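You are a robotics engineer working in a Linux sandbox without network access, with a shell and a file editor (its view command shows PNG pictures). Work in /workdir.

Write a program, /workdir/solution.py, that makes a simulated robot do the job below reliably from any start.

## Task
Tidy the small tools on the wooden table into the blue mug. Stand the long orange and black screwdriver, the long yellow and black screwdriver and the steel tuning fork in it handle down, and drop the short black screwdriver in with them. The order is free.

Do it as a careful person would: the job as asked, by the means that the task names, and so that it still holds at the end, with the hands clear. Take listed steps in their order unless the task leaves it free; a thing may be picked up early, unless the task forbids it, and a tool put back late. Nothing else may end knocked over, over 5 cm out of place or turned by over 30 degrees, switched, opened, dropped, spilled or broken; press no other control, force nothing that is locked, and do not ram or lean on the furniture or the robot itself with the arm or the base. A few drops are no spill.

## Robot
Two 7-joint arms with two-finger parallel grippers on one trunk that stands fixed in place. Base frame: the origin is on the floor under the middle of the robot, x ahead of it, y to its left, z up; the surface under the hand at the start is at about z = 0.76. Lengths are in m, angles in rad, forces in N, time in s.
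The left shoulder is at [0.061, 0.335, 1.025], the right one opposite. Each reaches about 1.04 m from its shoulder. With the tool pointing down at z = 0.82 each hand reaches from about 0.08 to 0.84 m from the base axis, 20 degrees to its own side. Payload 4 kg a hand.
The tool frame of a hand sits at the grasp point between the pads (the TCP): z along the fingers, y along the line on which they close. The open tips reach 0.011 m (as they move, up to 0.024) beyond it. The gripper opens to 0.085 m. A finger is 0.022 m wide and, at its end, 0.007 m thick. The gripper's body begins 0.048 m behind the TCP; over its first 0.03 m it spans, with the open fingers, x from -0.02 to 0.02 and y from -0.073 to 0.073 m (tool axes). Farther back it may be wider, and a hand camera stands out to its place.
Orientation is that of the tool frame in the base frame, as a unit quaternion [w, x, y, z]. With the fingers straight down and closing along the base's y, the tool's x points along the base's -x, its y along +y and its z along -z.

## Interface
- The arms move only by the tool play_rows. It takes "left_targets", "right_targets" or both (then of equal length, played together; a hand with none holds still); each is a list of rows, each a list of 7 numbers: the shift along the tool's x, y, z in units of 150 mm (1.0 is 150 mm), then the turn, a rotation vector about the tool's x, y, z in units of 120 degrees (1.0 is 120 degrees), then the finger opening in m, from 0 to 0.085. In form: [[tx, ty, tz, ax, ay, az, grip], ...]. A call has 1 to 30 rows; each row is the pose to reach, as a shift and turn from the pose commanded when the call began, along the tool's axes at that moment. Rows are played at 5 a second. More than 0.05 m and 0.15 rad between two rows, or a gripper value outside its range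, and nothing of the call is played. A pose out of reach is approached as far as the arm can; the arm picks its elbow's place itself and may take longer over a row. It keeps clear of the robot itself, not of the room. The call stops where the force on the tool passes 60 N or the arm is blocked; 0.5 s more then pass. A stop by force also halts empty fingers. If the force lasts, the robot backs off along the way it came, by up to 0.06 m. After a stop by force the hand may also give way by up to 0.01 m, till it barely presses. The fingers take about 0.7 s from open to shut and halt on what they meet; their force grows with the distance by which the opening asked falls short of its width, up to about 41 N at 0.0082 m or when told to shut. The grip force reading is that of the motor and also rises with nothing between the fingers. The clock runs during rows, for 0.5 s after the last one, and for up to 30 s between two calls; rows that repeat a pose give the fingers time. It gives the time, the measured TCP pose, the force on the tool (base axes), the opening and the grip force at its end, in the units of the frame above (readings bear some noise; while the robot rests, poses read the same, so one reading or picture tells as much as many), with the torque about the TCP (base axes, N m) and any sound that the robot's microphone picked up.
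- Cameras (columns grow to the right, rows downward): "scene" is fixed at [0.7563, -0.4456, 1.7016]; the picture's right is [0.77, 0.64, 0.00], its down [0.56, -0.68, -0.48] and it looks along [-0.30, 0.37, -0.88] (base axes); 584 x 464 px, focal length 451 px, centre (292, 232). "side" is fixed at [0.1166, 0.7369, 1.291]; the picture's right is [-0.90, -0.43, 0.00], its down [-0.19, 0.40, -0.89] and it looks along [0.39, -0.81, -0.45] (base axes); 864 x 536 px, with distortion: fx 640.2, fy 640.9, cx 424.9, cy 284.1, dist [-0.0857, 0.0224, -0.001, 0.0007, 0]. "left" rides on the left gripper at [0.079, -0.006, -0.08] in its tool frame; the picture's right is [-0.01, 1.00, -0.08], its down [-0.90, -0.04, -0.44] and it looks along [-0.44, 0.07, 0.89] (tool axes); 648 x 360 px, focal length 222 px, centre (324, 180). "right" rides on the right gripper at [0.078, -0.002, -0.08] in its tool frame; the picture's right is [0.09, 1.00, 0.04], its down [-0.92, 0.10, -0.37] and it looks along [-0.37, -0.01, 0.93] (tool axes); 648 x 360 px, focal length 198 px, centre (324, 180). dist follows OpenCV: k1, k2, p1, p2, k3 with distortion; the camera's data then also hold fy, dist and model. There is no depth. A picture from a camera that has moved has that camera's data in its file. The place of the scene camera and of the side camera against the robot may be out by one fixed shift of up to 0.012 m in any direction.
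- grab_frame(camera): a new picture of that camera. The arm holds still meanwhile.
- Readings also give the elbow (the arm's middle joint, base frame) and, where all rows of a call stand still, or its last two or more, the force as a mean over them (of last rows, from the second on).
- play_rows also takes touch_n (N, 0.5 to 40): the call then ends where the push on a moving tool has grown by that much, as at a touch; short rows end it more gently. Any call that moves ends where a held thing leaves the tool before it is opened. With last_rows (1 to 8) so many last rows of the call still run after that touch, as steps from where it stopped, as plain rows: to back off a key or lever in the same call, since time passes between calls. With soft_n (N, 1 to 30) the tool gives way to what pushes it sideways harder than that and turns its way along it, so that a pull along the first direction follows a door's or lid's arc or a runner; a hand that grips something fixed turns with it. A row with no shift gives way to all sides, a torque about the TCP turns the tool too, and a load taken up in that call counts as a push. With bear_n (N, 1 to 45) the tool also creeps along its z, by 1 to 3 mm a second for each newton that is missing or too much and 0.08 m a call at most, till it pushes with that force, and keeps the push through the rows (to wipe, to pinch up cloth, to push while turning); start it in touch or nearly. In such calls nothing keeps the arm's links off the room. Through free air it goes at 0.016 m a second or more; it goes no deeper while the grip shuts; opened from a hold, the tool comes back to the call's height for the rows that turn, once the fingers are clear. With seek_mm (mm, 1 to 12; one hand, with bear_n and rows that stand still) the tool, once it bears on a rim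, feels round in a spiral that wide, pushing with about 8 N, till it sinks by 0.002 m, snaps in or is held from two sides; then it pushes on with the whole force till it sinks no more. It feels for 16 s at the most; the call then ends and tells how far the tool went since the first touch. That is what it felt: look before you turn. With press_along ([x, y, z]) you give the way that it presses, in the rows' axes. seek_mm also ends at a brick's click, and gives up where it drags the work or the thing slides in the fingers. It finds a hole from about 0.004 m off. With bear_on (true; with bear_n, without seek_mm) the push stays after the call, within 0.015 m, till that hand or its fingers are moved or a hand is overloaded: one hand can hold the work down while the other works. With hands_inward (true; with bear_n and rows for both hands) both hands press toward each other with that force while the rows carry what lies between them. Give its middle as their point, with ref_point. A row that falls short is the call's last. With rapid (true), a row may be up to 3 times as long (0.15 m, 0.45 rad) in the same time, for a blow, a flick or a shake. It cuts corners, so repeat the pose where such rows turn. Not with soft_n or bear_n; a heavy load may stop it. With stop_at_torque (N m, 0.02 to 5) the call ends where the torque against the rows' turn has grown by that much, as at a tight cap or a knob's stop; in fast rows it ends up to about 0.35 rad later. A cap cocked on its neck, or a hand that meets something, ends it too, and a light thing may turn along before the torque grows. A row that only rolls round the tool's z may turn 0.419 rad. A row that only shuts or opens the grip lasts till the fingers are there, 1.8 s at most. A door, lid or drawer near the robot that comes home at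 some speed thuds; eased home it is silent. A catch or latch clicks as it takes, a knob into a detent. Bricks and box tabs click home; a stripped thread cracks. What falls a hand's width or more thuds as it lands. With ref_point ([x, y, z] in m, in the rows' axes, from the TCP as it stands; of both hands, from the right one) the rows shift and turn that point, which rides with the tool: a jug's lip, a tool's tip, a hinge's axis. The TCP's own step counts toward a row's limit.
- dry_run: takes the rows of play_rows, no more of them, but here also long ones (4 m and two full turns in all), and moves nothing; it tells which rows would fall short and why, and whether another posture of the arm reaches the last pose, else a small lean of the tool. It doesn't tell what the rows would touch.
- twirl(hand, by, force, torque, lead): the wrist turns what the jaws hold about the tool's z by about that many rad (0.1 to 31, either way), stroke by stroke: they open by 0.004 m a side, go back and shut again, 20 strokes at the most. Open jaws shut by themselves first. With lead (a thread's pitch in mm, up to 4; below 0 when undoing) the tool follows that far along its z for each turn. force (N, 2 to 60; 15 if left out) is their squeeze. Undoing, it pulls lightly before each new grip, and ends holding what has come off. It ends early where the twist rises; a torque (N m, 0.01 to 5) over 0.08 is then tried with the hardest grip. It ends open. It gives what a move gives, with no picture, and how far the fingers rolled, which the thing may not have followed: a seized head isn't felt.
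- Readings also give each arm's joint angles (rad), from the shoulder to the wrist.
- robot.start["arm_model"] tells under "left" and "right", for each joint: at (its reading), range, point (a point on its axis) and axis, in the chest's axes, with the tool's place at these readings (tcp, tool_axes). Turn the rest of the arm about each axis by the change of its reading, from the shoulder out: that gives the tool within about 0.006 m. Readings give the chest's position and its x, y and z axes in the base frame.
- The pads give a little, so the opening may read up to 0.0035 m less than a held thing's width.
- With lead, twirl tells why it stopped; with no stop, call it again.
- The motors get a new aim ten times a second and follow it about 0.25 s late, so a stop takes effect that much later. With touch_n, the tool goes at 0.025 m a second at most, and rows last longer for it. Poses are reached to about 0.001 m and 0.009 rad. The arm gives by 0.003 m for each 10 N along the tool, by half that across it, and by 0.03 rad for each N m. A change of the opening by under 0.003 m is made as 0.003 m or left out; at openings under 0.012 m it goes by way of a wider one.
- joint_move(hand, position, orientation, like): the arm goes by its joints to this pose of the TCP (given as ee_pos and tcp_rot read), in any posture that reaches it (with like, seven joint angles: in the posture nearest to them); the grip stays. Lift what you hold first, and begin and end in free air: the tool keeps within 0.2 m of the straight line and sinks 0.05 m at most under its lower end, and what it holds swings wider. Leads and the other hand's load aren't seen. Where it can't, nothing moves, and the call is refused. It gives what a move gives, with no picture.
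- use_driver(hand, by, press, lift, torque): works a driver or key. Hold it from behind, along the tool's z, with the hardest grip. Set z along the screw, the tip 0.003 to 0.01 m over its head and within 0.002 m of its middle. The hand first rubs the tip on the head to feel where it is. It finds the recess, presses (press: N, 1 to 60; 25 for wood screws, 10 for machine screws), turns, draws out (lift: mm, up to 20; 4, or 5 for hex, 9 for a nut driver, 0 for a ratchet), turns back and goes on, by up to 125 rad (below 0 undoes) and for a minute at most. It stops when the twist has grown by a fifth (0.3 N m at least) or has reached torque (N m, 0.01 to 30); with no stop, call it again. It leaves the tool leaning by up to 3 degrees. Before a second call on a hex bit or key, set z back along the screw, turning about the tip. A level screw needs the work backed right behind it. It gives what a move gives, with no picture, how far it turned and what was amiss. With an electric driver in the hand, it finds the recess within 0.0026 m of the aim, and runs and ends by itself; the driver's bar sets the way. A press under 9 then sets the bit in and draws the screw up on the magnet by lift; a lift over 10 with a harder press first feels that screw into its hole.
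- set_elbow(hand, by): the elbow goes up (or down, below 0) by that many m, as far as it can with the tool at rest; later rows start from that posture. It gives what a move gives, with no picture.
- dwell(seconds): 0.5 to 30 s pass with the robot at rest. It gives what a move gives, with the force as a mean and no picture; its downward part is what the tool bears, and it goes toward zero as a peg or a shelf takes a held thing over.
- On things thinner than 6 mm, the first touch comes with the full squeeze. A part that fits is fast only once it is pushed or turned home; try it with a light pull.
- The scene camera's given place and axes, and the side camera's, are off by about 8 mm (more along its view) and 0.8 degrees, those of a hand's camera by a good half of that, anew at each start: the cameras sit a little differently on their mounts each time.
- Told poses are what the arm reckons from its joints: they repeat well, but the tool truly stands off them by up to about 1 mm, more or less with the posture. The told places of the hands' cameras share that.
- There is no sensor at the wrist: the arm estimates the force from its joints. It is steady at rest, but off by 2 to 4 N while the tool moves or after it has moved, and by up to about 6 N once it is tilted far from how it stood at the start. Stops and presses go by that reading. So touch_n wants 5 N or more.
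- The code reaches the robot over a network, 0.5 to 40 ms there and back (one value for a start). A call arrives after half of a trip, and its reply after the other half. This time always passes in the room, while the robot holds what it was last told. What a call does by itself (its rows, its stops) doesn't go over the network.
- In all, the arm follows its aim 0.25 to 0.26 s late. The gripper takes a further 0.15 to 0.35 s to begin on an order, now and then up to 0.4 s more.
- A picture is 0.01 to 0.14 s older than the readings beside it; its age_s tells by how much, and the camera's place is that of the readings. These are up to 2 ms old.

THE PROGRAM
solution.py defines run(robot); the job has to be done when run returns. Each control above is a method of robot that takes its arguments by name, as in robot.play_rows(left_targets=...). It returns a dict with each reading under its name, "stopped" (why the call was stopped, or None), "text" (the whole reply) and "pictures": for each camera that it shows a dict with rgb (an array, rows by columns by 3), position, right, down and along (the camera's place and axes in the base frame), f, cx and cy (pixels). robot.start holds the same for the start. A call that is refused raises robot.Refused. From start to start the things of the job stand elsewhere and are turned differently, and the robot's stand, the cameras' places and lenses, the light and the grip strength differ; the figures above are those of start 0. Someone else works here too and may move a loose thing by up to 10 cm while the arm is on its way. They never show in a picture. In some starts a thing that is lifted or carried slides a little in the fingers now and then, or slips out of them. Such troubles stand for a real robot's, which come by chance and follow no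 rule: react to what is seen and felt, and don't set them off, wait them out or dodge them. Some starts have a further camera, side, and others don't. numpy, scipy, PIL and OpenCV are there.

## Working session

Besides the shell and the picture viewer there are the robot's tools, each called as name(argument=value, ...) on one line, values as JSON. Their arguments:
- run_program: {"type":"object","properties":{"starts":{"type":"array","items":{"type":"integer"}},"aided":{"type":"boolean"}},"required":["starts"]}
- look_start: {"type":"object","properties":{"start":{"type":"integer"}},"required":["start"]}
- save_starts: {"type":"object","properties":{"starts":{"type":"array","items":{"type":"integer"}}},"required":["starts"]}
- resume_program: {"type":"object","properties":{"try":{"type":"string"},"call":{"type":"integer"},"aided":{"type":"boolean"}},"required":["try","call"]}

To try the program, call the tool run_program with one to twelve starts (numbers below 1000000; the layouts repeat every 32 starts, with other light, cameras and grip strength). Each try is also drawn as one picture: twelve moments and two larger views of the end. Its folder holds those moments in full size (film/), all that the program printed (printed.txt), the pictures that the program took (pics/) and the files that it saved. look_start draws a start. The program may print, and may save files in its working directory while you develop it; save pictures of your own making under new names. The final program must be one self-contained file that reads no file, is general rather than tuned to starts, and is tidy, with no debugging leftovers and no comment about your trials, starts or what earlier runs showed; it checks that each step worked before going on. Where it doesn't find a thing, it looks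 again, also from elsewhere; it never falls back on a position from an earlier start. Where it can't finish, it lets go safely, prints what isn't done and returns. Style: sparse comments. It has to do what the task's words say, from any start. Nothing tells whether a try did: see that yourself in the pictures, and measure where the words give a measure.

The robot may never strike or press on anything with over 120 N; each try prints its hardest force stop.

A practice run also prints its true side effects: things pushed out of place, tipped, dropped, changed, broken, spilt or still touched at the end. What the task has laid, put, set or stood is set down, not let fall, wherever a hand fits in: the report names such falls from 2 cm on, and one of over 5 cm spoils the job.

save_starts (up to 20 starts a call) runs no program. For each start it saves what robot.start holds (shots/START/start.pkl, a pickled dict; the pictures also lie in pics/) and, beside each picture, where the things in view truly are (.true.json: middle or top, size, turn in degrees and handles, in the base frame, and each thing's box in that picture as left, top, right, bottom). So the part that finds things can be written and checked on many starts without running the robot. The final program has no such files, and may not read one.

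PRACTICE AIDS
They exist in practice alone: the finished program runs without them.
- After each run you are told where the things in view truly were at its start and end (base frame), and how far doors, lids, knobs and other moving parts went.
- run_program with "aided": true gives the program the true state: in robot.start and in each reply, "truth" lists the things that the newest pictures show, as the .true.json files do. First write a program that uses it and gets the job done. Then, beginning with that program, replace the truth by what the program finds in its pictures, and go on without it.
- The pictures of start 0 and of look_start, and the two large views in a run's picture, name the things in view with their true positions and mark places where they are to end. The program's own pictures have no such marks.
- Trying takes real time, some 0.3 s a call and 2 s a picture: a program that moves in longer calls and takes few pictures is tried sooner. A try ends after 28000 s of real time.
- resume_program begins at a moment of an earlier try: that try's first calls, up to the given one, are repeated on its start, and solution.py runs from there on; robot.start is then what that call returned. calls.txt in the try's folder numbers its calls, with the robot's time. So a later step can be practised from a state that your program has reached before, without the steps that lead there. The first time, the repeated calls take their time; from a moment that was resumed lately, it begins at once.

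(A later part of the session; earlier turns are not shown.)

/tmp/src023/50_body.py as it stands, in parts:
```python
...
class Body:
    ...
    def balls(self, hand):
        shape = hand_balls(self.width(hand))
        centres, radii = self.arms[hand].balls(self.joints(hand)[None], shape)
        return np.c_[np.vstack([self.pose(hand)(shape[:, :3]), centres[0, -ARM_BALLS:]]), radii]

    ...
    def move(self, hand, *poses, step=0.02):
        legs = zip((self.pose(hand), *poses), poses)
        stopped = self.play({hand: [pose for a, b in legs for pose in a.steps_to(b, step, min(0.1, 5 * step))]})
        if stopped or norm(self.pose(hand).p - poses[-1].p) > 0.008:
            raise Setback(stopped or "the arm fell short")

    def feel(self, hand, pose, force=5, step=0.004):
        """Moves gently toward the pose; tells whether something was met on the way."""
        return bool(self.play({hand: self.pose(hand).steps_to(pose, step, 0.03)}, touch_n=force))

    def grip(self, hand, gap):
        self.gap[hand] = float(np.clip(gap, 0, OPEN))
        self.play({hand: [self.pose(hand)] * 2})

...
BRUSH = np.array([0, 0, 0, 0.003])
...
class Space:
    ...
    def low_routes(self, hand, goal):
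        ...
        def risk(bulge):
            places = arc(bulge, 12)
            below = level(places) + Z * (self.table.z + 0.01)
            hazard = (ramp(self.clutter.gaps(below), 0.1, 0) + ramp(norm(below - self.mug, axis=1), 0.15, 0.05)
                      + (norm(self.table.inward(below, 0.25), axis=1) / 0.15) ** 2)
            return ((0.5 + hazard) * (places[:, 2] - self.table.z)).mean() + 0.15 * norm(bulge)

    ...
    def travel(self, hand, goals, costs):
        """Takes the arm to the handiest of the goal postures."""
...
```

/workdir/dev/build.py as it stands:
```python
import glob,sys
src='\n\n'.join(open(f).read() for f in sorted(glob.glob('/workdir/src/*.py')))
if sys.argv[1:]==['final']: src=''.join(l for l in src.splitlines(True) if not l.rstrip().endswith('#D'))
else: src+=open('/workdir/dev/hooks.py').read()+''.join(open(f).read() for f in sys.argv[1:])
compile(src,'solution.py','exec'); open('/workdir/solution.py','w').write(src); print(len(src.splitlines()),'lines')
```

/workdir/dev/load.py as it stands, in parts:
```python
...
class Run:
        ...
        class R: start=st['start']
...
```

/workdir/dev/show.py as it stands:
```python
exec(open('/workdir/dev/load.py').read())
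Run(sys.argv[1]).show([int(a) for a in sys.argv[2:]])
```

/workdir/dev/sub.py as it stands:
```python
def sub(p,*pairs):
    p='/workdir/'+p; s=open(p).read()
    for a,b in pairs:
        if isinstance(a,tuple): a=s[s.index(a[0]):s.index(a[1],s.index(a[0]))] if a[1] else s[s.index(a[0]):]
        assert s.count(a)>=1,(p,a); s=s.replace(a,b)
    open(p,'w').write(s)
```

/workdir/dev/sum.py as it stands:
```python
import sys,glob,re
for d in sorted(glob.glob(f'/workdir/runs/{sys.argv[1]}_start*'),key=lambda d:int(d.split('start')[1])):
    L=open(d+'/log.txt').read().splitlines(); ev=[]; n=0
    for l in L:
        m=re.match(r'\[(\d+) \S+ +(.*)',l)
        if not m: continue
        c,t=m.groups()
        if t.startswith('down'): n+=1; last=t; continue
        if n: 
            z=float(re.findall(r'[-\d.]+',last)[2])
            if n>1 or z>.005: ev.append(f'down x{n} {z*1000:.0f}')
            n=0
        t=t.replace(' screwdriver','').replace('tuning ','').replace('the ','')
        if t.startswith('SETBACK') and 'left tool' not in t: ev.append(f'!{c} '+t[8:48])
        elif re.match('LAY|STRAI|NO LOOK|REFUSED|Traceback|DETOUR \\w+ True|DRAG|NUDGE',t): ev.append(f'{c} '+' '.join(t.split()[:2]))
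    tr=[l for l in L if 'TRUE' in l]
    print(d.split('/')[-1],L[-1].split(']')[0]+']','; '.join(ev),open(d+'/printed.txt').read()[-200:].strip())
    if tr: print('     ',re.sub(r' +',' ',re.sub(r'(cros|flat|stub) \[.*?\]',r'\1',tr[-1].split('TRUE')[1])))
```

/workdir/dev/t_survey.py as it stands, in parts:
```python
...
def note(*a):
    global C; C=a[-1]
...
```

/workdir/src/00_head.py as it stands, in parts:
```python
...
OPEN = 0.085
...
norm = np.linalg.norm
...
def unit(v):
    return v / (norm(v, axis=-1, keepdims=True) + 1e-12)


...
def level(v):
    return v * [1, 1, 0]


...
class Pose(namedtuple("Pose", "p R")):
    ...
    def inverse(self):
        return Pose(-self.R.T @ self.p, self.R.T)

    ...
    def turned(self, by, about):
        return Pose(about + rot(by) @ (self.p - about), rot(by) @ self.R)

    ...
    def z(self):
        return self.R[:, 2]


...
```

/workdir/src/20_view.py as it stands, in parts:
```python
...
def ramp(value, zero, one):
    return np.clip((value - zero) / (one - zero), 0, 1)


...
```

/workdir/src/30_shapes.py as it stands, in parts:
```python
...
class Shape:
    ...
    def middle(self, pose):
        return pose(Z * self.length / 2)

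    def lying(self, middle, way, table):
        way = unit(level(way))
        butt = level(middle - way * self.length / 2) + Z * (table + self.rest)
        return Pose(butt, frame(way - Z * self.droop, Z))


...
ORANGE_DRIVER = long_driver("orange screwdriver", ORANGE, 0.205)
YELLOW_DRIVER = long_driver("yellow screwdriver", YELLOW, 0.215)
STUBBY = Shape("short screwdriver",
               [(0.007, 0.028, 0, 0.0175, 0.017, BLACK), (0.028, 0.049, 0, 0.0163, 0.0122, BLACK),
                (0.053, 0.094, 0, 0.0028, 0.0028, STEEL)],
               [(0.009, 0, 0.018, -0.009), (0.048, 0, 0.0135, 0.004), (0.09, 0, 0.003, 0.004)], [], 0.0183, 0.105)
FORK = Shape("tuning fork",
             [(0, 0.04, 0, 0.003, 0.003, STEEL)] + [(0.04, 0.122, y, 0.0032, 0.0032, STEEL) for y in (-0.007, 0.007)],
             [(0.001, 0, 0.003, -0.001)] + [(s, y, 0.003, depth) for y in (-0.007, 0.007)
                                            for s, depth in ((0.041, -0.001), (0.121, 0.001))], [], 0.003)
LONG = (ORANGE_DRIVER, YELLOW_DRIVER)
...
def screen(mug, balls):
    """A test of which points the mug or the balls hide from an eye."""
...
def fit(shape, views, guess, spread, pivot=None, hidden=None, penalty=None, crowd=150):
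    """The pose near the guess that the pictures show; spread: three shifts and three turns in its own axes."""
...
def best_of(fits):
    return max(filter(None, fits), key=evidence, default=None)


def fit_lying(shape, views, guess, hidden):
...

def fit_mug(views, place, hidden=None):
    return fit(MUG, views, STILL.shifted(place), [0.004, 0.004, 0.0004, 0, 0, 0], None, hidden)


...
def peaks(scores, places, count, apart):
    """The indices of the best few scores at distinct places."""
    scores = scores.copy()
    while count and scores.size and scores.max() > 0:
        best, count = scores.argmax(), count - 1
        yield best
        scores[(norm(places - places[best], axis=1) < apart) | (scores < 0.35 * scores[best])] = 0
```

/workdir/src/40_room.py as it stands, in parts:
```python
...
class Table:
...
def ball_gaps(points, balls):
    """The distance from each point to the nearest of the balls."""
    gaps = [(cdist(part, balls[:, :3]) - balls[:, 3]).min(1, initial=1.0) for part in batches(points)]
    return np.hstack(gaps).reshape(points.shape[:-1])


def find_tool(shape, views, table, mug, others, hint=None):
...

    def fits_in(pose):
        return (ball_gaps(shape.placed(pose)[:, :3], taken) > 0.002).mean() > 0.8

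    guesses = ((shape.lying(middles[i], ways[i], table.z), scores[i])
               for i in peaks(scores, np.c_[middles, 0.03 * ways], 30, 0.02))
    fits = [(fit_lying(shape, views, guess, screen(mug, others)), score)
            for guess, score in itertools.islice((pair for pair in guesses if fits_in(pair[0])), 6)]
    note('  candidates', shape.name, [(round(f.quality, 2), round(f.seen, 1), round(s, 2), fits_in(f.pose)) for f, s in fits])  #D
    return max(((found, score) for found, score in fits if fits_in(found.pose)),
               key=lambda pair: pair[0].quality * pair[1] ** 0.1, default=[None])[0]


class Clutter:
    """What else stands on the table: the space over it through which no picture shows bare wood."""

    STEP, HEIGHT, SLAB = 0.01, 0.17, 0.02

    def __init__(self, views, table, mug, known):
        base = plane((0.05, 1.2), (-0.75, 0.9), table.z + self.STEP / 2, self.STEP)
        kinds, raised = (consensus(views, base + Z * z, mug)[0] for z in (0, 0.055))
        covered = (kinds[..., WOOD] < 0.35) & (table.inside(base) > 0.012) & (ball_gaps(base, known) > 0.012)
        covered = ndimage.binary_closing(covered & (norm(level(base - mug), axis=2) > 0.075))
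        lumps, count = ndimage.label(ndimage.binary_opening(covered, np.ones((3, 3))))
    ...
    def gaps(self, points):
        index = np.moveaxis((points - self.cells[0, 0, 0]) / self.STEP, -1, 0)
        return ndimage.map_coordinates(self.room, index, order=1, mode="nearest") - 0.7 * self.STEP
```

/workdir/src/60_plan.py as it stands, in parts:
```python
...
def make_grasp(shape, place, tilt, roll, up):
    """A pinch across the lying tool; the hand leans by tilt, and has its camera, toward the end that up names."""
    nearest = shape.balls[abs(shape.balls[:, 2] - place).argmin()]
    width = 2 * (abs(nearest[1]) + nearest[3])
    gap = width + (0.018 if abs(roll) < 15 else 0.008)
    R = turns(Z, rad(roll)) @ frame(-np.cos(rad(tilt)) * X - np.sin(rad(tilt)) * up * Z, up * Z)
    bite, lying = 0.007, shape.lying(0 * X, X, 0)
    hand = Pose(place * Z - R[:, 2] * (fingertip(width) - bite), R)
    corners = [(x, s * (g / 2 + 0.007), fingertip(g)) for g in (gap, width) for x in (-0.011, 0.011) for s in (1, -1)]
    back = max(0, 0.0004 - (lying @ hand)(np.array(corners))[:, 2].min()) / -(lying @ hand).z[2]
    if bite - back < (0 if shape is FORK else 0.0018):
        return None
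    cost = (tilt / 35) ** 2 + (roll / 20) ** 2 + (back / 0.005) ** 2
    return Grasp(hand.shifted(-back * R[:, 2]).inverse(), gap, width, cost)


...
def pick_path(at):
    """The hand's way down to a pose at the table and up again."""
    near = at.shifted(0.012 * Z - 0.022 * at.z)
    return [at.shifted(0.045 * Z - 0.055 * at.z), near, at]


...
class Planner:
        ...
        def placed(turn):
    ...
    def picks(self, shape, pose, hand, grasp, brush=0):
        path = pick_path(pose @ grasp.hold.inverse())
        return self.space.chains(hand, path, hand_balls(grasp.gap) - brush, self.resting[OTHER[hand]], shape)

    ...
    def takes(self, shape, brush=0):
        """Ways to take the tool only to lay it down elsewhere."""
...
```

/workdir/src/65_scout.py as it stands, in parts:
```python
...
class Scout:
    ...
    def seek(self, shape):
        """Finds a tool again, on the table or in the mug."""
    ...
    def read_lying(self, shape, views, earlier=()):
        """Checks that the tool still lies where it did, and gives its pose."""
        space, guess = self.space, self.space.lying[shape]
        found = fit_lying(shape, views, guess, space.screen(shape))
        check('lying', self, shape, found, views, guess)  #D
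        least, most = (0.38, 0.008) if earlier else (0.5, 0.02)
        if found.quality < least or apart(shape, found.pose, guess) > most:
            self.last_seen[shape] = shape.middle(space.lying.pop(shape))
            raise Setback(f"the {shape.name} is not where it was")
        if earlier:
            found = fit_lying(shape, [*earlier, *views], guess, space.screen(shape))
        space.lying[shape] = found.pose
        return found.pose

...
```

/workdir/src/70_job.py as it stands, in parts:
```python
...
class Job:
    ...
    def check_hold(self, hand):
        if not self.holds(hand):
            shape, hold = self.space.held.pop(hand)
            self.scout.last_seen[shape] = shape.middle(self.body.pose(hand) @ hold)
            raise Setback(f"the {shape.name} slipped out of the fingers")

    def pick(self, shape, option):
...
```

View /tmp/m.png

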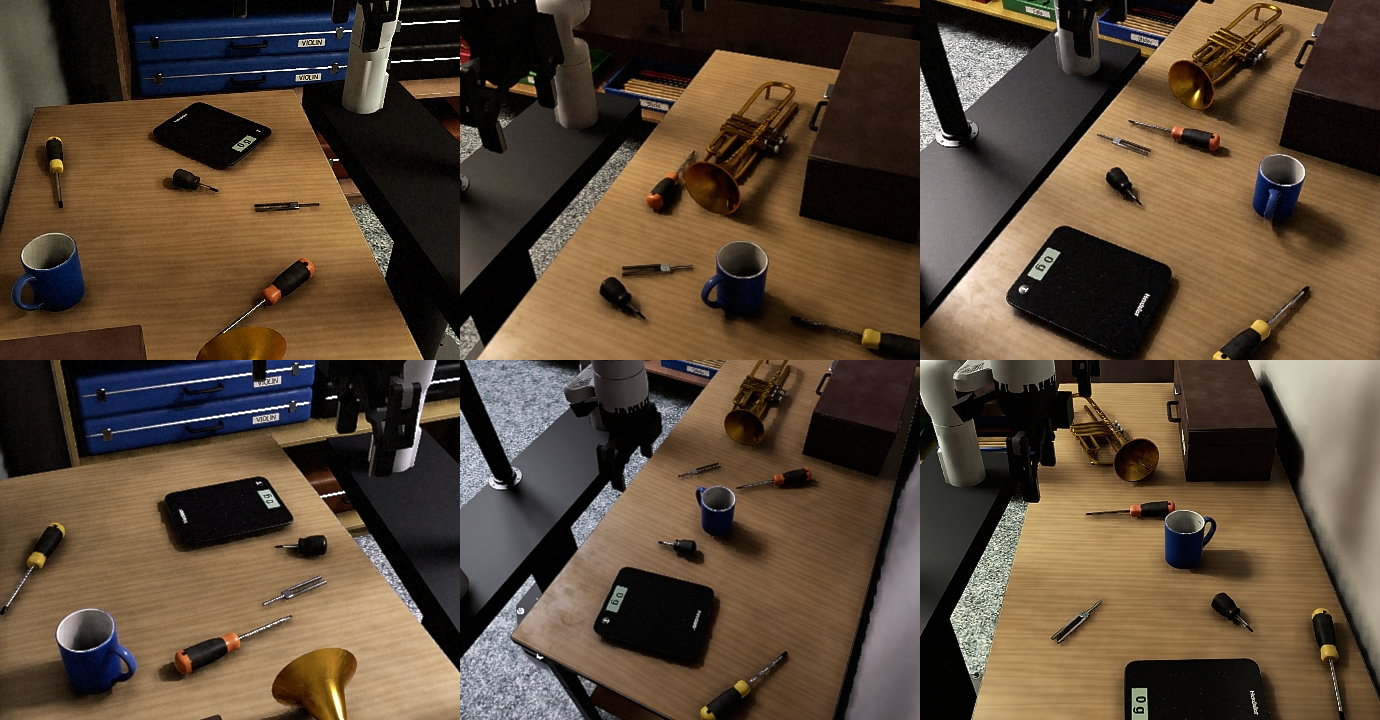

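```bash
cd /workdir && cat dev/x_bad.py && cat > /tmp/e.py <<'E'
exec(open('/workdir/dev/sub.py').read())
sub('src/60_plan.py',('+ (back / 0.005) ** 2\n','+ (back / 0.005) ** 2 + 2 * (width < 0.01 and shape not in LONG)\n'))
sub('src/30_shapes.py',('def fit_mug(','''def fit_propped(shape, views, flat, hidden):
    """The better of a flat fit and those in which one end of the tool rests on something."""
    def sunk(p, R):
        heights = p[:, 2:] + R[:, 2] @ shape.balls[:, :3].T
        return 20 * np.maximum(0, shape.placed(flat.pose)[:, 2] - heights).max(1)

    spread = [0.003, 0.006, 0.005, 0.015 / shape.length, 0.012 / shape.length, 0]
    guesses = (flat.pose.turned(sign * 0.02 / shape.length * flat.pose.R[:, 1], flat.pose(Z * end))
               for sign, end in ((1, 0), (-1, shape.length)))
    propped = best_of(fit(shape, views, guess, spread, None, hidden, sunk, 300) for guess in guesses)
    return propped if propped.quality > flat.quality + 0.12 else flat


def fit_mug('''))
sub('src/40_room.py',
(("    def fits_in(pose):","\n\nclass Clutter"),'''    def fits_in(pose):
        return (ball_gaps(shape.placed(pose)[:, :3], taken) > 0.002).mean() > 0.8

    def fitted(guess):
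        found = fit_lying(shape, views, guess, screen(mug, others))
        if found.quality < 0.7 and (shape in LONG or ball_gaps(shape.placed(guess)[:, :3], others).min() < 0.01):
            return fit_propped(shape, views, found, screen(mug, others))
        return found

    guesses = ((shape.lying(middles[i], ways[i], table.z), scores[i])
               for i in peaks(scores, np.c_[middles, 0.03 * ways], 30, 0.02))
    fits = list(itertools.islice(((fitted(guess), score) for guess, score in guesses if fits_in(guess)), 6))
    note('  candidates', shape.name, [(round(f.quality, 2), round(f.seen, 1), round(s, 2), fits_in(f.pose), round(f.pose.z[2] + shape.droop, 2)) for f, s in fits])  #D
    return max(((found, score) for found, score in fits if fits_in(found.pose)),
               key=lambda pair: pair[0].quality * pair[1] ** 0.1, default=[None])[0]
'''))
sub('src/50_body.py',('ramp(self.clutter.gaps(below), 0.1, 0) + ramp','ramp(self.gaps(below), 0.1, 0) + ramp'))
E
python3 /tmp/e.py; cat > dev/x_prop.py <<'E'

_work = Job.work
def work(self):
    sp, P, body = self.space, self.planner, self.body
    def misplace(shape, poses):
        for _ in range(4):
            try:
                for h in list(sp.held): self.check_hold(h)
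                if shape not in sp.lying and not sp.held: self.scout.seek(shape)
                opt, pose = next((o, p) for o in P.takes(shape) for p in poses if len(P.picks(shape, p, o.hand, o.grasp, BRUSH)[0]))
                self.pick(shape, opt); hand, grasp = opt.hand, opt.grasp
                q, _, c = P.picks(shape, pose, hand, grasp, BRUSH); sp.travel(hand, q, c)
                above, near, at = pick_path(pose @ grasp.hold.inverse())
                body.move(hand, near); body.feel(hand, at); body.grip(hand, grasp.gap); del sp.held[hand]; body.move(hand, near, above, step=.012); body.grip(hand, OPEN)
                self.scout.last_seen[shape] = shape.middle(pose); note('MISPLACED', shape.name); return
            except (Setback, StopIteration, KeyError) as e: note('x', repr(e))
    c = sp.clutter; base = c.cells[:, :, 0][c.flat]
    o = sp.lying[ORANGE_DRIVER]; k = int(sp.mug[0] * 1e4) % 2
    misplace(FORK, [FORK.lying(o(Z * (.15, .12)[k]) + s * o.R[:, 1] * .035, t * o.R[:, 1], sp.table.z + .018) for s in (1, -1) for t in (1, -1)])
    e = base[norm(base - [.6, -.05, .76], axis=1).argmin()]; out = unit(level(e - base[norm(base - e, axis=1) < .05].mean(0)))
    self.steps.update({s: 99 for s in (YELLOW_DRIVER, STUBBY)}); _work(self); self.steps[YELLOW_DRIVER] = 0
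    misplace(YELLOW_DRIVER, [YELLOW_DRIVER.lying(e + .06 * out, -out, sp.table.z + .02)])
    _work(self); self.steps[STUBBY] = 0
    misplace(STUBBY, [STUBBY.lying(e + .016 * out, s * np.cross(Z, out), sp.table.z + .02) for s in (1, -1)])
    _work(self)
Job.work = work
E
python3 dev/build.py dev/x_prop.py; sed -i "s/LAY|STRAI/LAY|MISPL|x |STRAI/" dev/sum.py;  python3 dev/t_survey.py 024_start8 024_start12
```

```text
# scenario: leave the first long driver slid across the mug, and don't lean the second
_let_go, _ease = Job.let_go, Job.ease
def let_go(self, hand):
    shape, hold = self.space.held[hand]
    if shape is ORANGE_DRIVER and not self.straightened[shape]:
        out = turns(Z, rad(RNG.choice([80, 120]))) @ self.way
        _ease(self, hand, Pose(self.space.mug + Z * 0.008 - 0.016 * out, frame(Z + 0.33 * out, -self.way)))
    _let_go(self, hand)
def ease(self, hand, pose):
    if self.space.held[hand][0] in self.space.standing: _ease(self, hand, pose)
Job.let_go, Job.ease = let_go, ease
1860 lines
024_start8 mug 0.91 | or e2 q0.79 s0.31 r0 f0.00/0.00 | ye e1 q0.83 s0.14 r0 f0.00/0.00 | sh e1 q0.91 s0.41 r0 f0.47/0.31 | tu e1 q0.87 s0.77 r0 f0.70/0.37
024_start12 mug 0.83 | or e2 q0.67 s0.27 r0 f0.00/0.00 | ye e1 q0.75 s0.12 r0 f0.00/0.00 | sh e0 q0.90 s0.51 r0 f0.29/0.27 | tu e1 q0.75 s0.74 r0 f0.52/0.38
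```

run_program(starts=[40,49,65,77], aided=true)

```text
start 40: the program ran to its end; ended at 607 s after 356 calls; force stops 0; side effects: none; picture: runs/025_start40/film.png
truly, at the start (base frame, m): cross screwdriver middle [0.474, 0.234, 0.776], turned 29.0 degrees; mug middle [0.792, 0.15, 0.808], turned 45.0 degrees; flat screwdriver middle [0.788, -0.176, 0.776], turned 95.0 degrees; tuning fork middle [0.368, 0.023, 0.764], turned -8.0 degrees; stubby screwdriver middle [0.524, -0.073, 0.777], turned 146.0 degrees; kitchen scale tare button middle [0.359, -0.212, 0.78], slid to -0.0 (shut 0.0, open 0.002); kitchen scale middle [0.456, -0.242, 0.77], turned -140.0 degrees; trumpet middle [0.535, 0.576, 0.819], turned -92.0 degrees
truly, at the end (base frame, m): cross screwdriver middle [0.773, 0.157, 0.869], turned 175.0 degrees; mug middle [0.792, 0.151, 0.808], turned 43.0 degrees; flat screwdriver middle [0.797, 0.132, 0.875], turned 41.0 degrees; tuning fork middle [0.802, 0.151, 0.828], turned 24.0 degrees; stubby screwdriver middle [0.758, 0.128, 0.816], turned 170.0 degrees; kitchen scale tare button middle [0.358, -0.212, 0.78], slid to -0.0 (shut 0.0, open 0.002); trumpet middle [0.535, 0.576, 0.819], turned -92.0 degrees; kitchen scale middle [0.456, -0.242, 0.77], turned -140.0 degrees
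truly, parts that move: kitchen scale tare button slides from 0 (shut) to 2 (open) mm: -0 at the start, -0 to -0 on the way, -0 at the end; trumpet third valve slides from 0 (shut) to 15 (open) mm: -0 at the start, -0 to -0 on the way, -0 at the end; trumpet second valve slides from 0 (shut) to 15 (open) mm: -0 at the start, -0 to -0 on the way, -0 at the end; trumpet case lid turns from 0 (shut) to 92 (open) degrees: -0 at the start, -0 to -0 on the way, -0 at the end; trumpet first valve slides from 0 (shut) to 15 (open) mm: -0 at the start, -0 to -0 on the way, -0 at the end

start 49: the program ran to its end; ended at 544 s after 315 calls; force stops 0; side effects: none; picture: runs/025_start49/film.png
truly, at the start (base frame, m): cross screwdriver middle [0.365, 0.171, 0.766], turned -180.0 degrees; mug middle [0.608, 0.048, 0.798], turned -89.0 degrees; flat screwdriver middle [0.658, -0.18, 0.766], turned 65.0 degrees; tuning fork middle [0.282, 0.105, 0.754], turned -4.0 degrees; stubby screwdriver middle [0.346, -0.014, 0.767], turned -27.0 degrees; trumpet middle [0.403, 0.496, 0.809], turned -104.0 degrees; kitchen scale middle [0.385, -0.226, 0.76], turned -92.0 degrees; kitchen scale tare button middle [0.298, -0.279, 0.77], slid to -0.0 (shut 0.0, open 0.002); trumpet third valve middle [0.455, 0.479, 0.774], slid to -0.0 (shut 0.0, open 0.015); trumpet second valve middle [0.461, 0.503, 0.774], slid to -0.0 (shut 0.0, open 0.015)
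truly, at the end (base frame, m): cross screwdriver middle [0.612, 0.087, 0.859], turned 162.0 degrees; mug middle [0.606, 0.052, 0.798], turned -93.0 degrees; flat screwdriver middle [0.618, 0.049, 0.864], turned -19.0 degrees; tuning fork middle [0.636, 0.072, 0.819], turned 73.0 degrees; stubby screwdriver middle [0.586, 0.074, 0.814], turned 151.0 degrees; trumpet middle [0.403, 0.496, 0.809], turned -104.0 degrees; kitchen scale tare button middle [0.298, -0.279, 0.77], slid to -0.0 (shut 0.0, open 0.002); trumpet third valve middle [0.455, 0.479, 0.774], slid to -0.0 (shut 0.0, open 0.015); kitchen scale middle [0.385, -0.226, 0.76], turned -91.0 degrees; trumpet second valve middle [0.461, 0.503, 0.774], slid to -0.0 (shut 0.0, open 0.015); trumpet first valve middle [0.467, 0.527, 0.774], slid to -0.0 (shut 0.0, open 0.015)
truly, parts that move: kitchen scale tare button slides from 0 (shut) to 2 (open) mm: -0 at the start, -0 to -0 on the way, -0 at the end; trumpet third valve slides from 0 (shut) to 15 (open) mm: -0 at the start, -0 to -0 on the way, -0 at the end; trumpet second valve slides from 0 (shut) to 15 (open) mm: -0 at the start, -0 to -0 on the way, -0 at the end; trumpet first valve slides from 0 (shut) to 15 (open) mm: -0 at the start, -0 to -0 on the way, -0 at the end; trumpet case lid turns from 0 (shut) to 92 (open) degrees: -0 at the start, -0 to -0 on the way, -0 at the end

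start 65: the program ran to its end; ended at 546 s after 290 calls; force stops 0; side effects: none; picture: runs/025_start65/film.png
truly, at the start (base frame, m): cross screwdriver middle [0.516, 0.131, 0.77], turned -160.0 degrees; mug middle [0.714, 0.154, 0.803], turned 141.0 degrees; flat screwdriver middle [0.828, -0.099, 0.771], turned 66.0 degrees; tuning fork middle [0.399, 0.043, 0.758], turned -162.0 degrees; stubby screwdriver middle [0.356, -0.057, 0.772], turned -16.0 degrees; kitchen scale middle [0.463, -0.193, 0.764], turned -83.0 degrees; trumpet middle [0.411, 0.481, 0.813], turned -86.0 degrees; kitchen scale tare button middle [0.384, -0.258, 0.774], slid to -0.0 (shut 0.0, open 0.002)
truly, at the end (base frame, m): cross screwdriver middle [0.724, 0.163, 0.864], turned 179.0 degrees; mug middle [0.715, 0.157, 0.803], turned 144.0 degrees; flat screwdriver middle [0.748, 0.135, 0.869], turned 15.0 degrees; tuning fork middle [0.754, 0.157, 0.823], turned 15.0 degrees; stubby screwdriver middle [0.707, 0.137, 0.815], turned 167.0 degrees; trumpet middle [0.411, 0.481, 0.813], turned -86.0 degrees; kitchen scale tare button middle [0.384, -0.258, 0.774], slid to -0.0 (shut 0.0, open 0.002); trumpet third valve middle [0.466, 0.48, 0.779], slid to -0.0 (shut 0.0, open 0.015)
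truly, parts that move: kitchen scale tare button slides from 0 (shut) to 2 (open) mm: -0 at the start, -0 to -0 on the way, -0 at the end; trumpet third valve slides from 0 (shut) to 15 (open) mm: -0 at the start, -0 to -0 on the way, -0 at the end; trumpet second valve slides from 0 (shut) to 15 (open) mm: -0 at the start, -0 to -0 on the way, -0 at the end; trumpet first valve slides from 0 (shut) to 15 (open) mm: -0 at the start, -0 to -0 on the way, -0 at the end; trumpet case lid turns from 0 (shut) to 92 (open) degrees: -0 at the start, -0 to -0 on the way, -0 at the end

start 77: the program ran to its end; ended at 498 s after 290 calls; force stops 0; side effects: none; picture: runs/025_start77/film.png
truly, at the start (base frame, m): cross screwdriver middle [0.503, 0.18, 0.779], turned -172.0 degrees; mug middle [0.644, 0.054, 0.811], turned 34.0 degrees; flat screwdriver middle [0.886, -0.206, 0.779], turned -89.0 degrees; tuning fork middle [0.449, -0.145, 0.766], turned -122.0 degrees; stubby screwdriver middle [0.728, -0.114, 0.78], turned -45.0 degrees; kitchen scale tare button middle [0.585, -0.375, 0.782], slid to -0.0 (shut 0.0, open 0.002); trumpet middle [0.385, 0.513, 0.821], turned -62.0 degrees; kitchen scale middle [0.664, -0.31, 0.772], turned -83.0 degrees
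truly, at the end (base frame, m): cross screwdriver middle [0.63, 0.065, 0.872], turned 146.0 degrees; mug middle [0.644, 0.056, 0.811], turned 32.0 degrees; flat screwdriver middle [0.644, 0.03, 0.877], turned 1.0 degrees; tuning fork middle [0.654, 0.045, 0.831], turned -5.0 degrees; stubby screwdriver middle [0.605, 0.046, 0.821], turned 149.0 degrees; trumpet middle [0.385, 0.513, 0.821], turned -62.0 degrees
truly, parts that move: kitchen scale tare button slides from 0 (shut) to 2 (open) mm: -0 at the start, -0 to -0 on the way, -0 at the end; trumpet third valve slides from 0 (shut) to 15 (open) mm: -0 at the start, -0 to -0 on the way, -0 at the end; trumpet second valve slides from 0 (shut) to 15 (open) mm: -0 at the start, -0 to -0 on the way, -0 at the end; trumpet first valve slides from 0 (shut) to 15 (open) mm: -0 at the start, -0 to -0 on the way, -0 at the end; trumpet case lid turns from 0 (shut) to 92 (open) degrees: -0 at the start, -0 to -0 on the way, -0 at the end
```

```bash
cd /workdir && python3 dev/sum.py 025 | cut -c1-900; grep -h search runs/025_*/log.txt | cut -c1-120 | head -50
```

```text
025_start40 [356 607s] 39 MISPLACED fork; 129 x Setback('yellow; 153 MISPLACED yellow; !168 yellow is not where it was; 231 MISPLACED short; !247 short is not where it was; !288 short is not where it was 
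       mug [-0. 1. 0.] 0 | cros [ 4 19 108] 93 | flat [ 12 -15 114] 85 | tuni [26 -1 67] 81 | stub [-24 1 55] 82
025_start49 [315 544s] 40 MISPLACED fork; !47 fork is not where it was; 63 LAY fork; !69 fork had to be laid down again; !119 orange is not where it was; 185 MISPLACED yellow; !200 yellow is not where it was; 266 MISPLACED short 
       mug [-1. 4. 0.] 0 | cros [ 5 17 108] 93 | flat [ 11 -21 113] 82 | tuni [29 2 68] 87 | stub [-21 4 63] 85
025_start65 [290 546s] 42 MISPLACED fork; 59 LAY fork; !66 fork had to be laid down again; 172 MISPLACED yellow; 241 MISPLACED short 
       mug [2. 4. 0.] 0 | cros [ -1 17 109] 93 | flat [ 15 -16 114] 82 | tuni [26 4 68] 82 | stub [-24 -3 60] 74
025_start77 [290 498s] 40 MISPLACED fork; 56 LAY fork; !62 fork had to be laid down again; 173 MISPLACED yellow; 240 MISPLACED short; down x2 -3 
       mug [-0. 3. 0.] 0 | cros [ 1 18 109] 93 | flat [ 15 -17 114] 80 | tuni [25 -2 68] 79 | stub [-24 -1 58] 79
[42 81s] #4 search tuning q 0.77 seen 1.24 d [0 0 0] [0 0 0] ERR [ 1.9 -2.5 -7.5]
[132 219s] #26 search yellow q 0.80 seen 0.72 d [0 0 0] [0 0 0] H [ 1  1 49]
[156 254s] #30 search yellow q 0.73 seen 1.22 d [0 0 0] [0 0 0] H [ 2  0 46]
[171 277s] #34 search yellow q 0.82 seen 1.31 d [0 0 0] [0 0 0] H [ 1  0 46]
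[234 380s] #51 search short  q 0.64 seen 1.35 d [0 0 0] [0 0 0] H [ 3  0 19]
[250 402s] #54 search short  q 0.45 seen 0.60 d [0 0 0] [0 0 0] H [ 13 278 241]
[255 410s] #55 search short  q 0.47 seen 1.02 d [0 0 0] [0 0 0] H [ 26 276 241]
[260 422s] #56 search short  q 0.45 seen 1.56 d [0 0 0] [0 0 0] H [ 20 273 245]
[265 434s] #57 search short  q 0.45 seen 1.40 d [0 0 0] [0 0 0] H [ 26 277 240]
[269 442s] #58 search short  q 0.43 seen 2.21 d [0 0 0] [0 0 0] H [ 11  21 103]
[274 452s] #59 search short  q 0.42 seen 2.38 d [0 0 0] [0 0 0] H [ 1 -5 28]
[279 464s] #60 search short  q 0.64 seen 1.88 d [0 0 0] [0 0 0] H [ 2  1 20]
[291 477s] #63 search short  q 0.42 seen 1.40 d [0 0 0] [0 0 0] H [ 2  0 21]
[297 487s] #64 search short  q 0.46 seen 1.01 d [0 0 0] [0 0 0] H [ 26 278 239]
[302 498s] #65 search short  q 0.44 seen 1.55 d [0 0 0] [0 0 0] H [ 26 269 249]
[307 510s] #66 search short  q 0.44 seen 1.43 d [0 0 0] [0 0 0] H [ 13 243 286]
[311 518s] #67 search short  q 0.69 seen 2.21 d [0 0 0] [0 0 0] H [ 0  1 22]
[43 83s] #4 search tuning q 0.70 seen 1.16 d [0 0 0] [0 0 0] ERR [ 9.8  0.4 -6.6]
[50 89s] #6 search tuning q 0.76 seen 1.30 d [0 0 0] [0 0 0] ERR [ 6.9  1.2 -4.5]
[122 200s] #21 search orange q 0.80 seen 1.19 d [0 0 0] [0 0 0] H [ 1  0 48]
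[188 317s] #36 search yellow q 0.69 seen 1.20 d [0 0 0] [0 0 0] H [ 2 -1 48]
[203 333s] #40 search yellow q 0.71 seen 1.31 d [0 0 0] [0 0 0] H [ 2  0 49]
[269 449s] #57 search short  q 0.78 seen 1.44 d [0 0 0] [0 0 0] H [ 1  0 21]
[45 98s] #4 search tuning q 0.75 seen 1.33 d [0 0 0] [0 0 0] ERR [ 9.6  1.1 -7.4]
[175 336s] #31 search yellow q 0.77 seen 1.14 d [0 0 0] [0 0 0] H [-2  1 48]
[244 454s] #48 search short  q 0.98 seen 1.37 d [0 0 0] [0 0 0] H [ 1  0 23]
[43 80s] #4 search tuning q 0.70 seen 1.22 d [0 0 0] [0 0 0] ERR [ 0.1  2.3 -8.4]
[176 303s] #31 search yellow q 0.81 seen 1.24 d [0 0 0] [0 0 0] H [ 3  1 48]
[243 410s] #48 search short  q 0.80 seen 1.38 d [0 0 0] [0 0 0] H [ 1 -1 21]
```

```bash
cd /workdir && grep -B3 'not where' runs/025_start{40,49}/log.txt -h | grep -v -E 'leeway|DETOUR' | cut -c1-130; grep -h -E '^\[(156|171|250|269|274) .*candid' runs/025_start40/log.txt | cut -c1-260;  grep -h -E '^\[(43|50|188|203) .*candid' runs/025_start49/log.txt | cut -c1-200; python3 dev/show.py 025_start40 31 32 33 51 52 53 61 62
```

```text
[121 201s] #24 standing tuning q 0.81 seen 0.77 d [ 5 -2 -1] [-1 -3 -1] ERR [ 1.5 -1.6  1.1] AT [[20, -1, 24], [33, -1, 97]]
[121 201s] PICK yellow screwdriver right 0.41 [-0.9848  0.1736  0.    ]
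[129 219s] #25 lying yellow q 0.40 seen 0.79 d [ 1 47 16] [0 0 0] H [ 3  0 79]
[129 219s] x Setback('the yellow screwdriver is not where it was')
--
[161 269s] #31 lying yellow q 0.69 seen 1.20 d [0 2 0] [1 0 0] H [ 2 -1 47]
[163 270s] #32 lying yellow q 0.78 seen 0.83 d [-1  0  0] [0 0 0] H [ 3 -1 47]
[166 274s] #33 lying yellow q 0.79 seen 0.73 d [  0   0 -10] [0 0 0] H [ 2 -1 56]
[168 277s] SETBACK the yellow screwdriver is not where it was
--
[234 380s] PICK short screwdriver right 4.21 [-0.891 -0.454  0.   ]
[243 398s] #52 lying short  q 0.54 seen 1.18 d [1 2 1] [ 3  0 -1] H [ 2 -1 18]
[245 399s] #53 lying short  q 0.53 seen 1.00 d [-1  3 -9] [4 0 1] H [ 3 -2 27]
[247 402s] SETBACK the short screwdriver is not where it was
--
[279 464s] PICK short screwdriver right 4.05 [-0.891 -0.454  0.   ]
[284 473s] #61 lying short  q 0.55 seen 1.18 d [0 3 1] [3 0 0] H [ 2  0 19]
[286 474s] #62 lying short  q 0.51 seen 1.00 d [ 0  5 -9] [ 4  0 -1] H [ 2 -3 28]
[288 477s] SETBACK the short screwdriver is not where it was
--
[43 83s] #4 search tuning q 0.70 seen 1.16 d [0 0 0] [0 0 0] ERR [ 9.8  0.4 -6.6]
[43 83s] PICK tuning fork right 0.77 [-1.  0.  0.]
[47 89s] #5 lying tuning q 0.76 seen 1.16 d [  0 -13  -4] [10  0  0] ERR [ 7.3  0.4 -4.9]
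[47 89s] SETBACK the tuning fork is not where it was
--
[107 175s] PICK orange screwdriver right 0.75 [-0.9848  0.     -0.1736]
[115 196s] #19 lying orange q 0.82 seen 1.19 d [0 0 1] [0 0 0] H [ 2  1 48]
[117 197s] #20 lying orange q 0.05 seen 0.87 d [ 0 -1  3] [-2  0  0] H [  5 -55 105]
[119 200s] SETBACK the orange screwdriver is not where it was
--
[193 325s] #37 lying yellow q 0.70 seen 1.34 d [-1 -2 -1] [-1  0  0] H [ 2  0 49]
[195 327s] #38 lying yellow q 0.81 seen 0.88 d [-1  1 -5] [0 0 0] H [ 3 -1 53]
[198 330s] #39 lying yellow q 0.74 seen 0.75 d [ 0  0 -8] [0 0 0] H [ 3 -1 56]
[200 333s] SETBACK the yellow screwdriver is not where it was
[156 254s]   candidates yellow screwdriver [(0.73, 1.2, 0.14, True, -0.0), (0.38, 1.0, 0.08, True, -0.0)]
[171 277s]   candidates yellow screwdriver [(0.7, 1.2, 0.1, True, 0.0), (0.82, 1.3, 0.05, True, 0.09), (0.33, 0.8, 0.04, True, 0.0), (0.35, 0.6, 0.04, True, 0.0)]
[250 402s]   candidates short screwdriver [(0.43, 1.4, 0.31, True, 0.02), (0.37, 0.6, 0.28, True, 0.01), (0.33, 0.6, 0.27, True, 0.01), (0.4, 0.6, 0.26, True, -0.0), (0.41, 0.6, 0.26, True, 0.0), (0.45, 0.6, 0.25, True, 0.01)]
[269 442s]   candidates short screwdriver [(0.38, 2.2, 0.31, True, 0.0), (0.38, 1.6, 0.24, True, 0.01), (0.39, 0.2, 0.23, True, 0.01), (0.43, 2.2, 0.21, True, 0.0), (0.37, 1.7, 0.2, True, 0.01), (0.26, 2.3, 0.19, True, 0.03)]
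[274 452s]   candidates short screwdriver [(0.42, 2.4, 0.3, True, 0.0), (0.39, 0.2, 0.23, True, 0.0), (0.42, 1.4, 0.21, True, 0.01), (0.33, 2.3, 0.21, True, -0.0), (0.4, 1.7, 0.2, True, 0.0), (0.36, 2.0, 0.2, True, 0.02)]
[43 83s]   candidates tuning fork [(0.7, 1.2, 1.02, True, 0.0), (0.47, 1.2, 0.69, True, 0.0), (0.7, 1.2, 0.57, True, 0.0), (0.51, 1.2, 0.45, True, 0.0), (0.58, 0.3, 0.43, False, -0.0), (0.71, 1.2, 0.4
[50 89s]   candidates tuning fork [(0.76, 1.3, 1.34, True, 0.0), (0.53, 1.3, 0.71, True, 0.0), (0.76, 1.3, 0.51, True, -0.0)]
[188 317s]   candidates yellow screwdriver [(0.69, 1.2, 0.19, True, 0.0), (0.31, 1.1, 0.12, True, 0.0), (0.27, 0.9, 0.07, True, 0.0)]
[203 333s]   candidates yellow screwdriver [(0.71, 1.3, 0.11, True, 0.0), (0.35, 0.9, 0.09, True, 0.0), (0.34, 0.6, 0.05, True, 0.0)]
```

View /tmp/m.png

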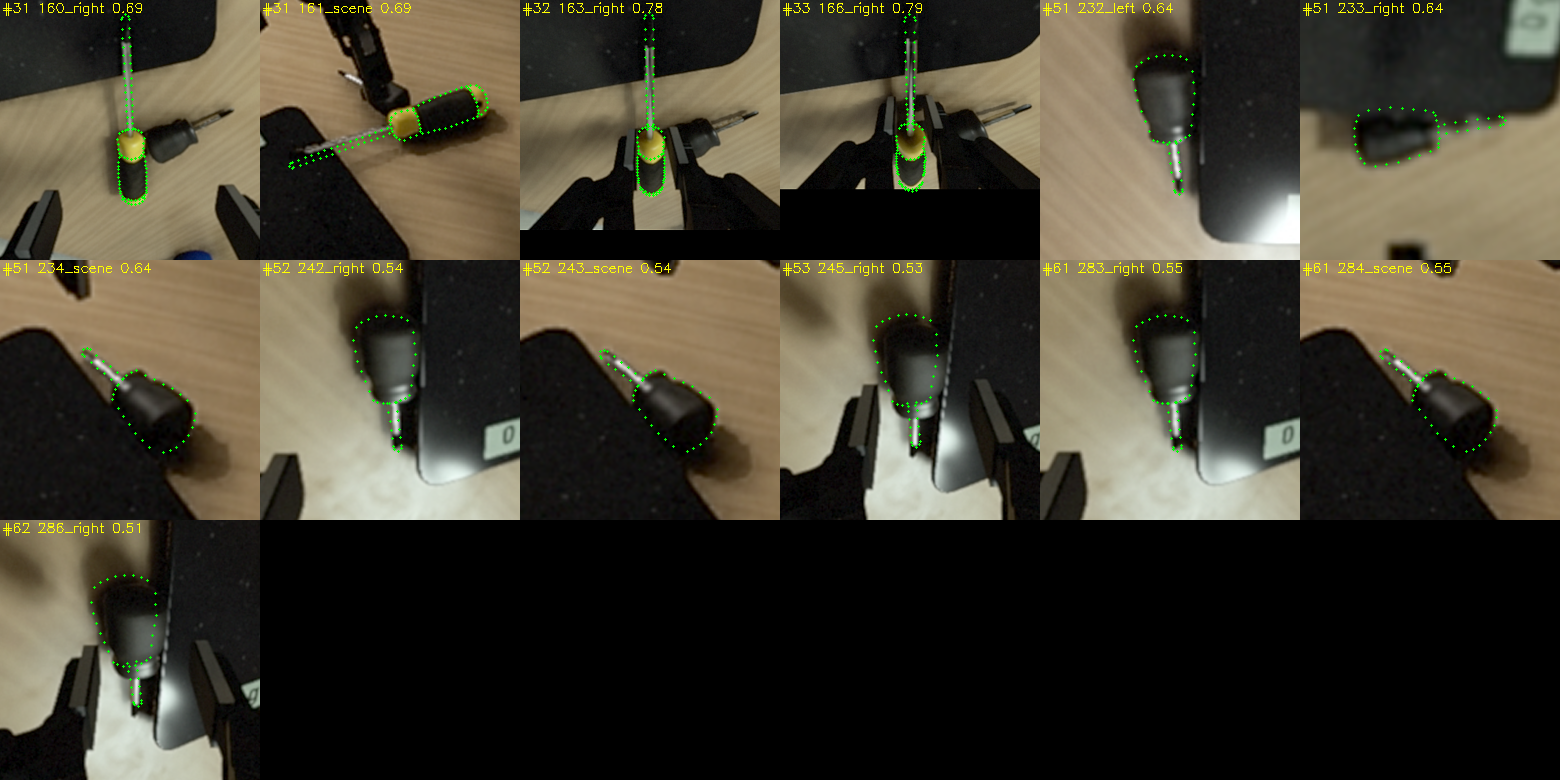

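```bash
cd /workdir && python3 - <<'E'
exec(open('/workdir/dev/sub.py').read())
sub('src/65_scout.py',('(0.38, 0.008) if earlier','(0.38, 0.014) if earlier'))
E
python3 dev/build.py final && awk 'length>120{print FILENAME": "FNR": "$0}' solution.py; grep -n -E '#' solution.py | cut -c1-150; python3 -m pyflakes solution.py 2>&1 | head
```

```text
1736 lines
solution.py: 692:     around = np.where(table.inside(grid) > 0.012, np.maximum(thin[..., PLAIN], thin[..., WOOD] * (shape is not FORK)), 0.7)
solution.py: 892:         held = [tool.placed(self.body.pose(hand) @ hold) for hand, (tool, hold) in self.held.items() if tool is not shape]
solution.py: 1150:         collar = self.space.mug + Z * MUG_HEIGHT + 0.011 * way + 0.0165 * np.sign((butt - self.space.mug) @ across) * across
solution.py: 1391:         spread = width * np.array([0.002, 0.002, 0.006 if shape is STUBBY else 0.002, 0.03, 0.03, 0.15 * (shape is FORK)])
solution.py: 1439:             swung = best_of(fitted((at @ hold).turned(at.R[:, 1] * angle, pinch), 2) for angle in rad(range(-45, 46, 15)))
solution.py: 1555:         balls = np.vstack([self.body.balls(worker)[:-4], *(np.c_[at(b[:, :3]), b[:, 3]] for b in self.space.load(worker))])
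98:# ---------------------------------------------------------------- the robot's shape
222:# ---------------------------------------------------------------- pictures
405:# ---------------------------------------------------------------- the things
556:    # A tool's shadow looks much like the tool, so try to both sides as well.
605:# ---------------------------------------------------------------- the table and what is on it
747:                # Little is seen behind and beyond a box at the wall, so that counts as taken.
784:# ---------------------------------------------------------------- moving
1041:# ---------------------------------------------------------------- choosing grasps and places
1266:# ---------------------------------------------------------------- looking
1291:        # Little but the short one's butt shows, so that has to be black in every picture.
1476:# ---------------------------------------------------------------- the job
python3.13: No module named pyflakes
```

```bash
cd /workdir && awk 'length>120 {print FILENAME": "FNR": "$0}' src/*.py; cat dev/build.py; ls; ls runs 2>/dev/null | tail -3
```

```text
src/40_room.py: 88:     around = np.where(table.inside(grid) > 0.012, np.maximum(thin[..., PLAIN], thin[..., WOOD] * (shape is not FORK)), 0.7)
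src/40_room.py: 123:     note('  candidates', shape.name, [(round(f.quality, 2), round(f.seen, 1), round(s, 2), fits_in(f.pose), round(f.pose.z[2] + shape.droop, 2)) for f, s in fits])  #D
src/50_body.py: 109:         held = [tool.placed(self.body.pose(hand) @ hold) for hand, (tool, hold) in self.held.items() if tool is not shape]
src/50_body.py: 221:                 if hand in self.held: note('  route', len(path), [((arm.pose(q)(self.held[hand][0].middle(self.held[hand][1])) - Z * self.table.z) * 100).round().astype(int).tolist() for q in path])  #D
src/60_plan.py: 110:         collar = self.space.mug + Z * MUG_HEIGHT + 0.011 * way + 0.0165 * np.sign((butt - self.space.mug) @ across) * across
src/65_scout.py: 128:         spread = width * np.array([0.002, 0.002, 0.006 if shape is STUBBY else 0.002, 0.03, 0.03, 0.15 * (shape is FORK)])
src/65_scout.py: 177:             swung = best_of(fitted((at @ hold).turned(at.R[:, 1] * angle, pinch), 2) for angle in rad(range(-45, 46, 15)))
src/70_job.py: 85:         balls = np.vstack([self.body.balls(worker)[:-4], *(np.c_[at(b[:, :3]), b[:, 3]] for b in self.space.load(worker))])
import glob,sys
src='\n\n'.join(open(f).read() for f in sorted(glob.glob('/workdir/src/*.py')))
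if sys.argv[1:]==['final']: src=''.join(l for l in src.splitlines(True) if not l.rstrip().endswith('#D'))
else: src+=open('/workdir/dev/hooks.py').read()+''.join(open(f).read() for f in sys.argv[1:])
compile(src,'solution.py','exec'); open('/workdir/solution.py','w').write(src); print(len(src.splitlines()),'lines')
dev
pics
runs
shots
solution.py
src
start0
025_start49
025_start65
025_start77
```

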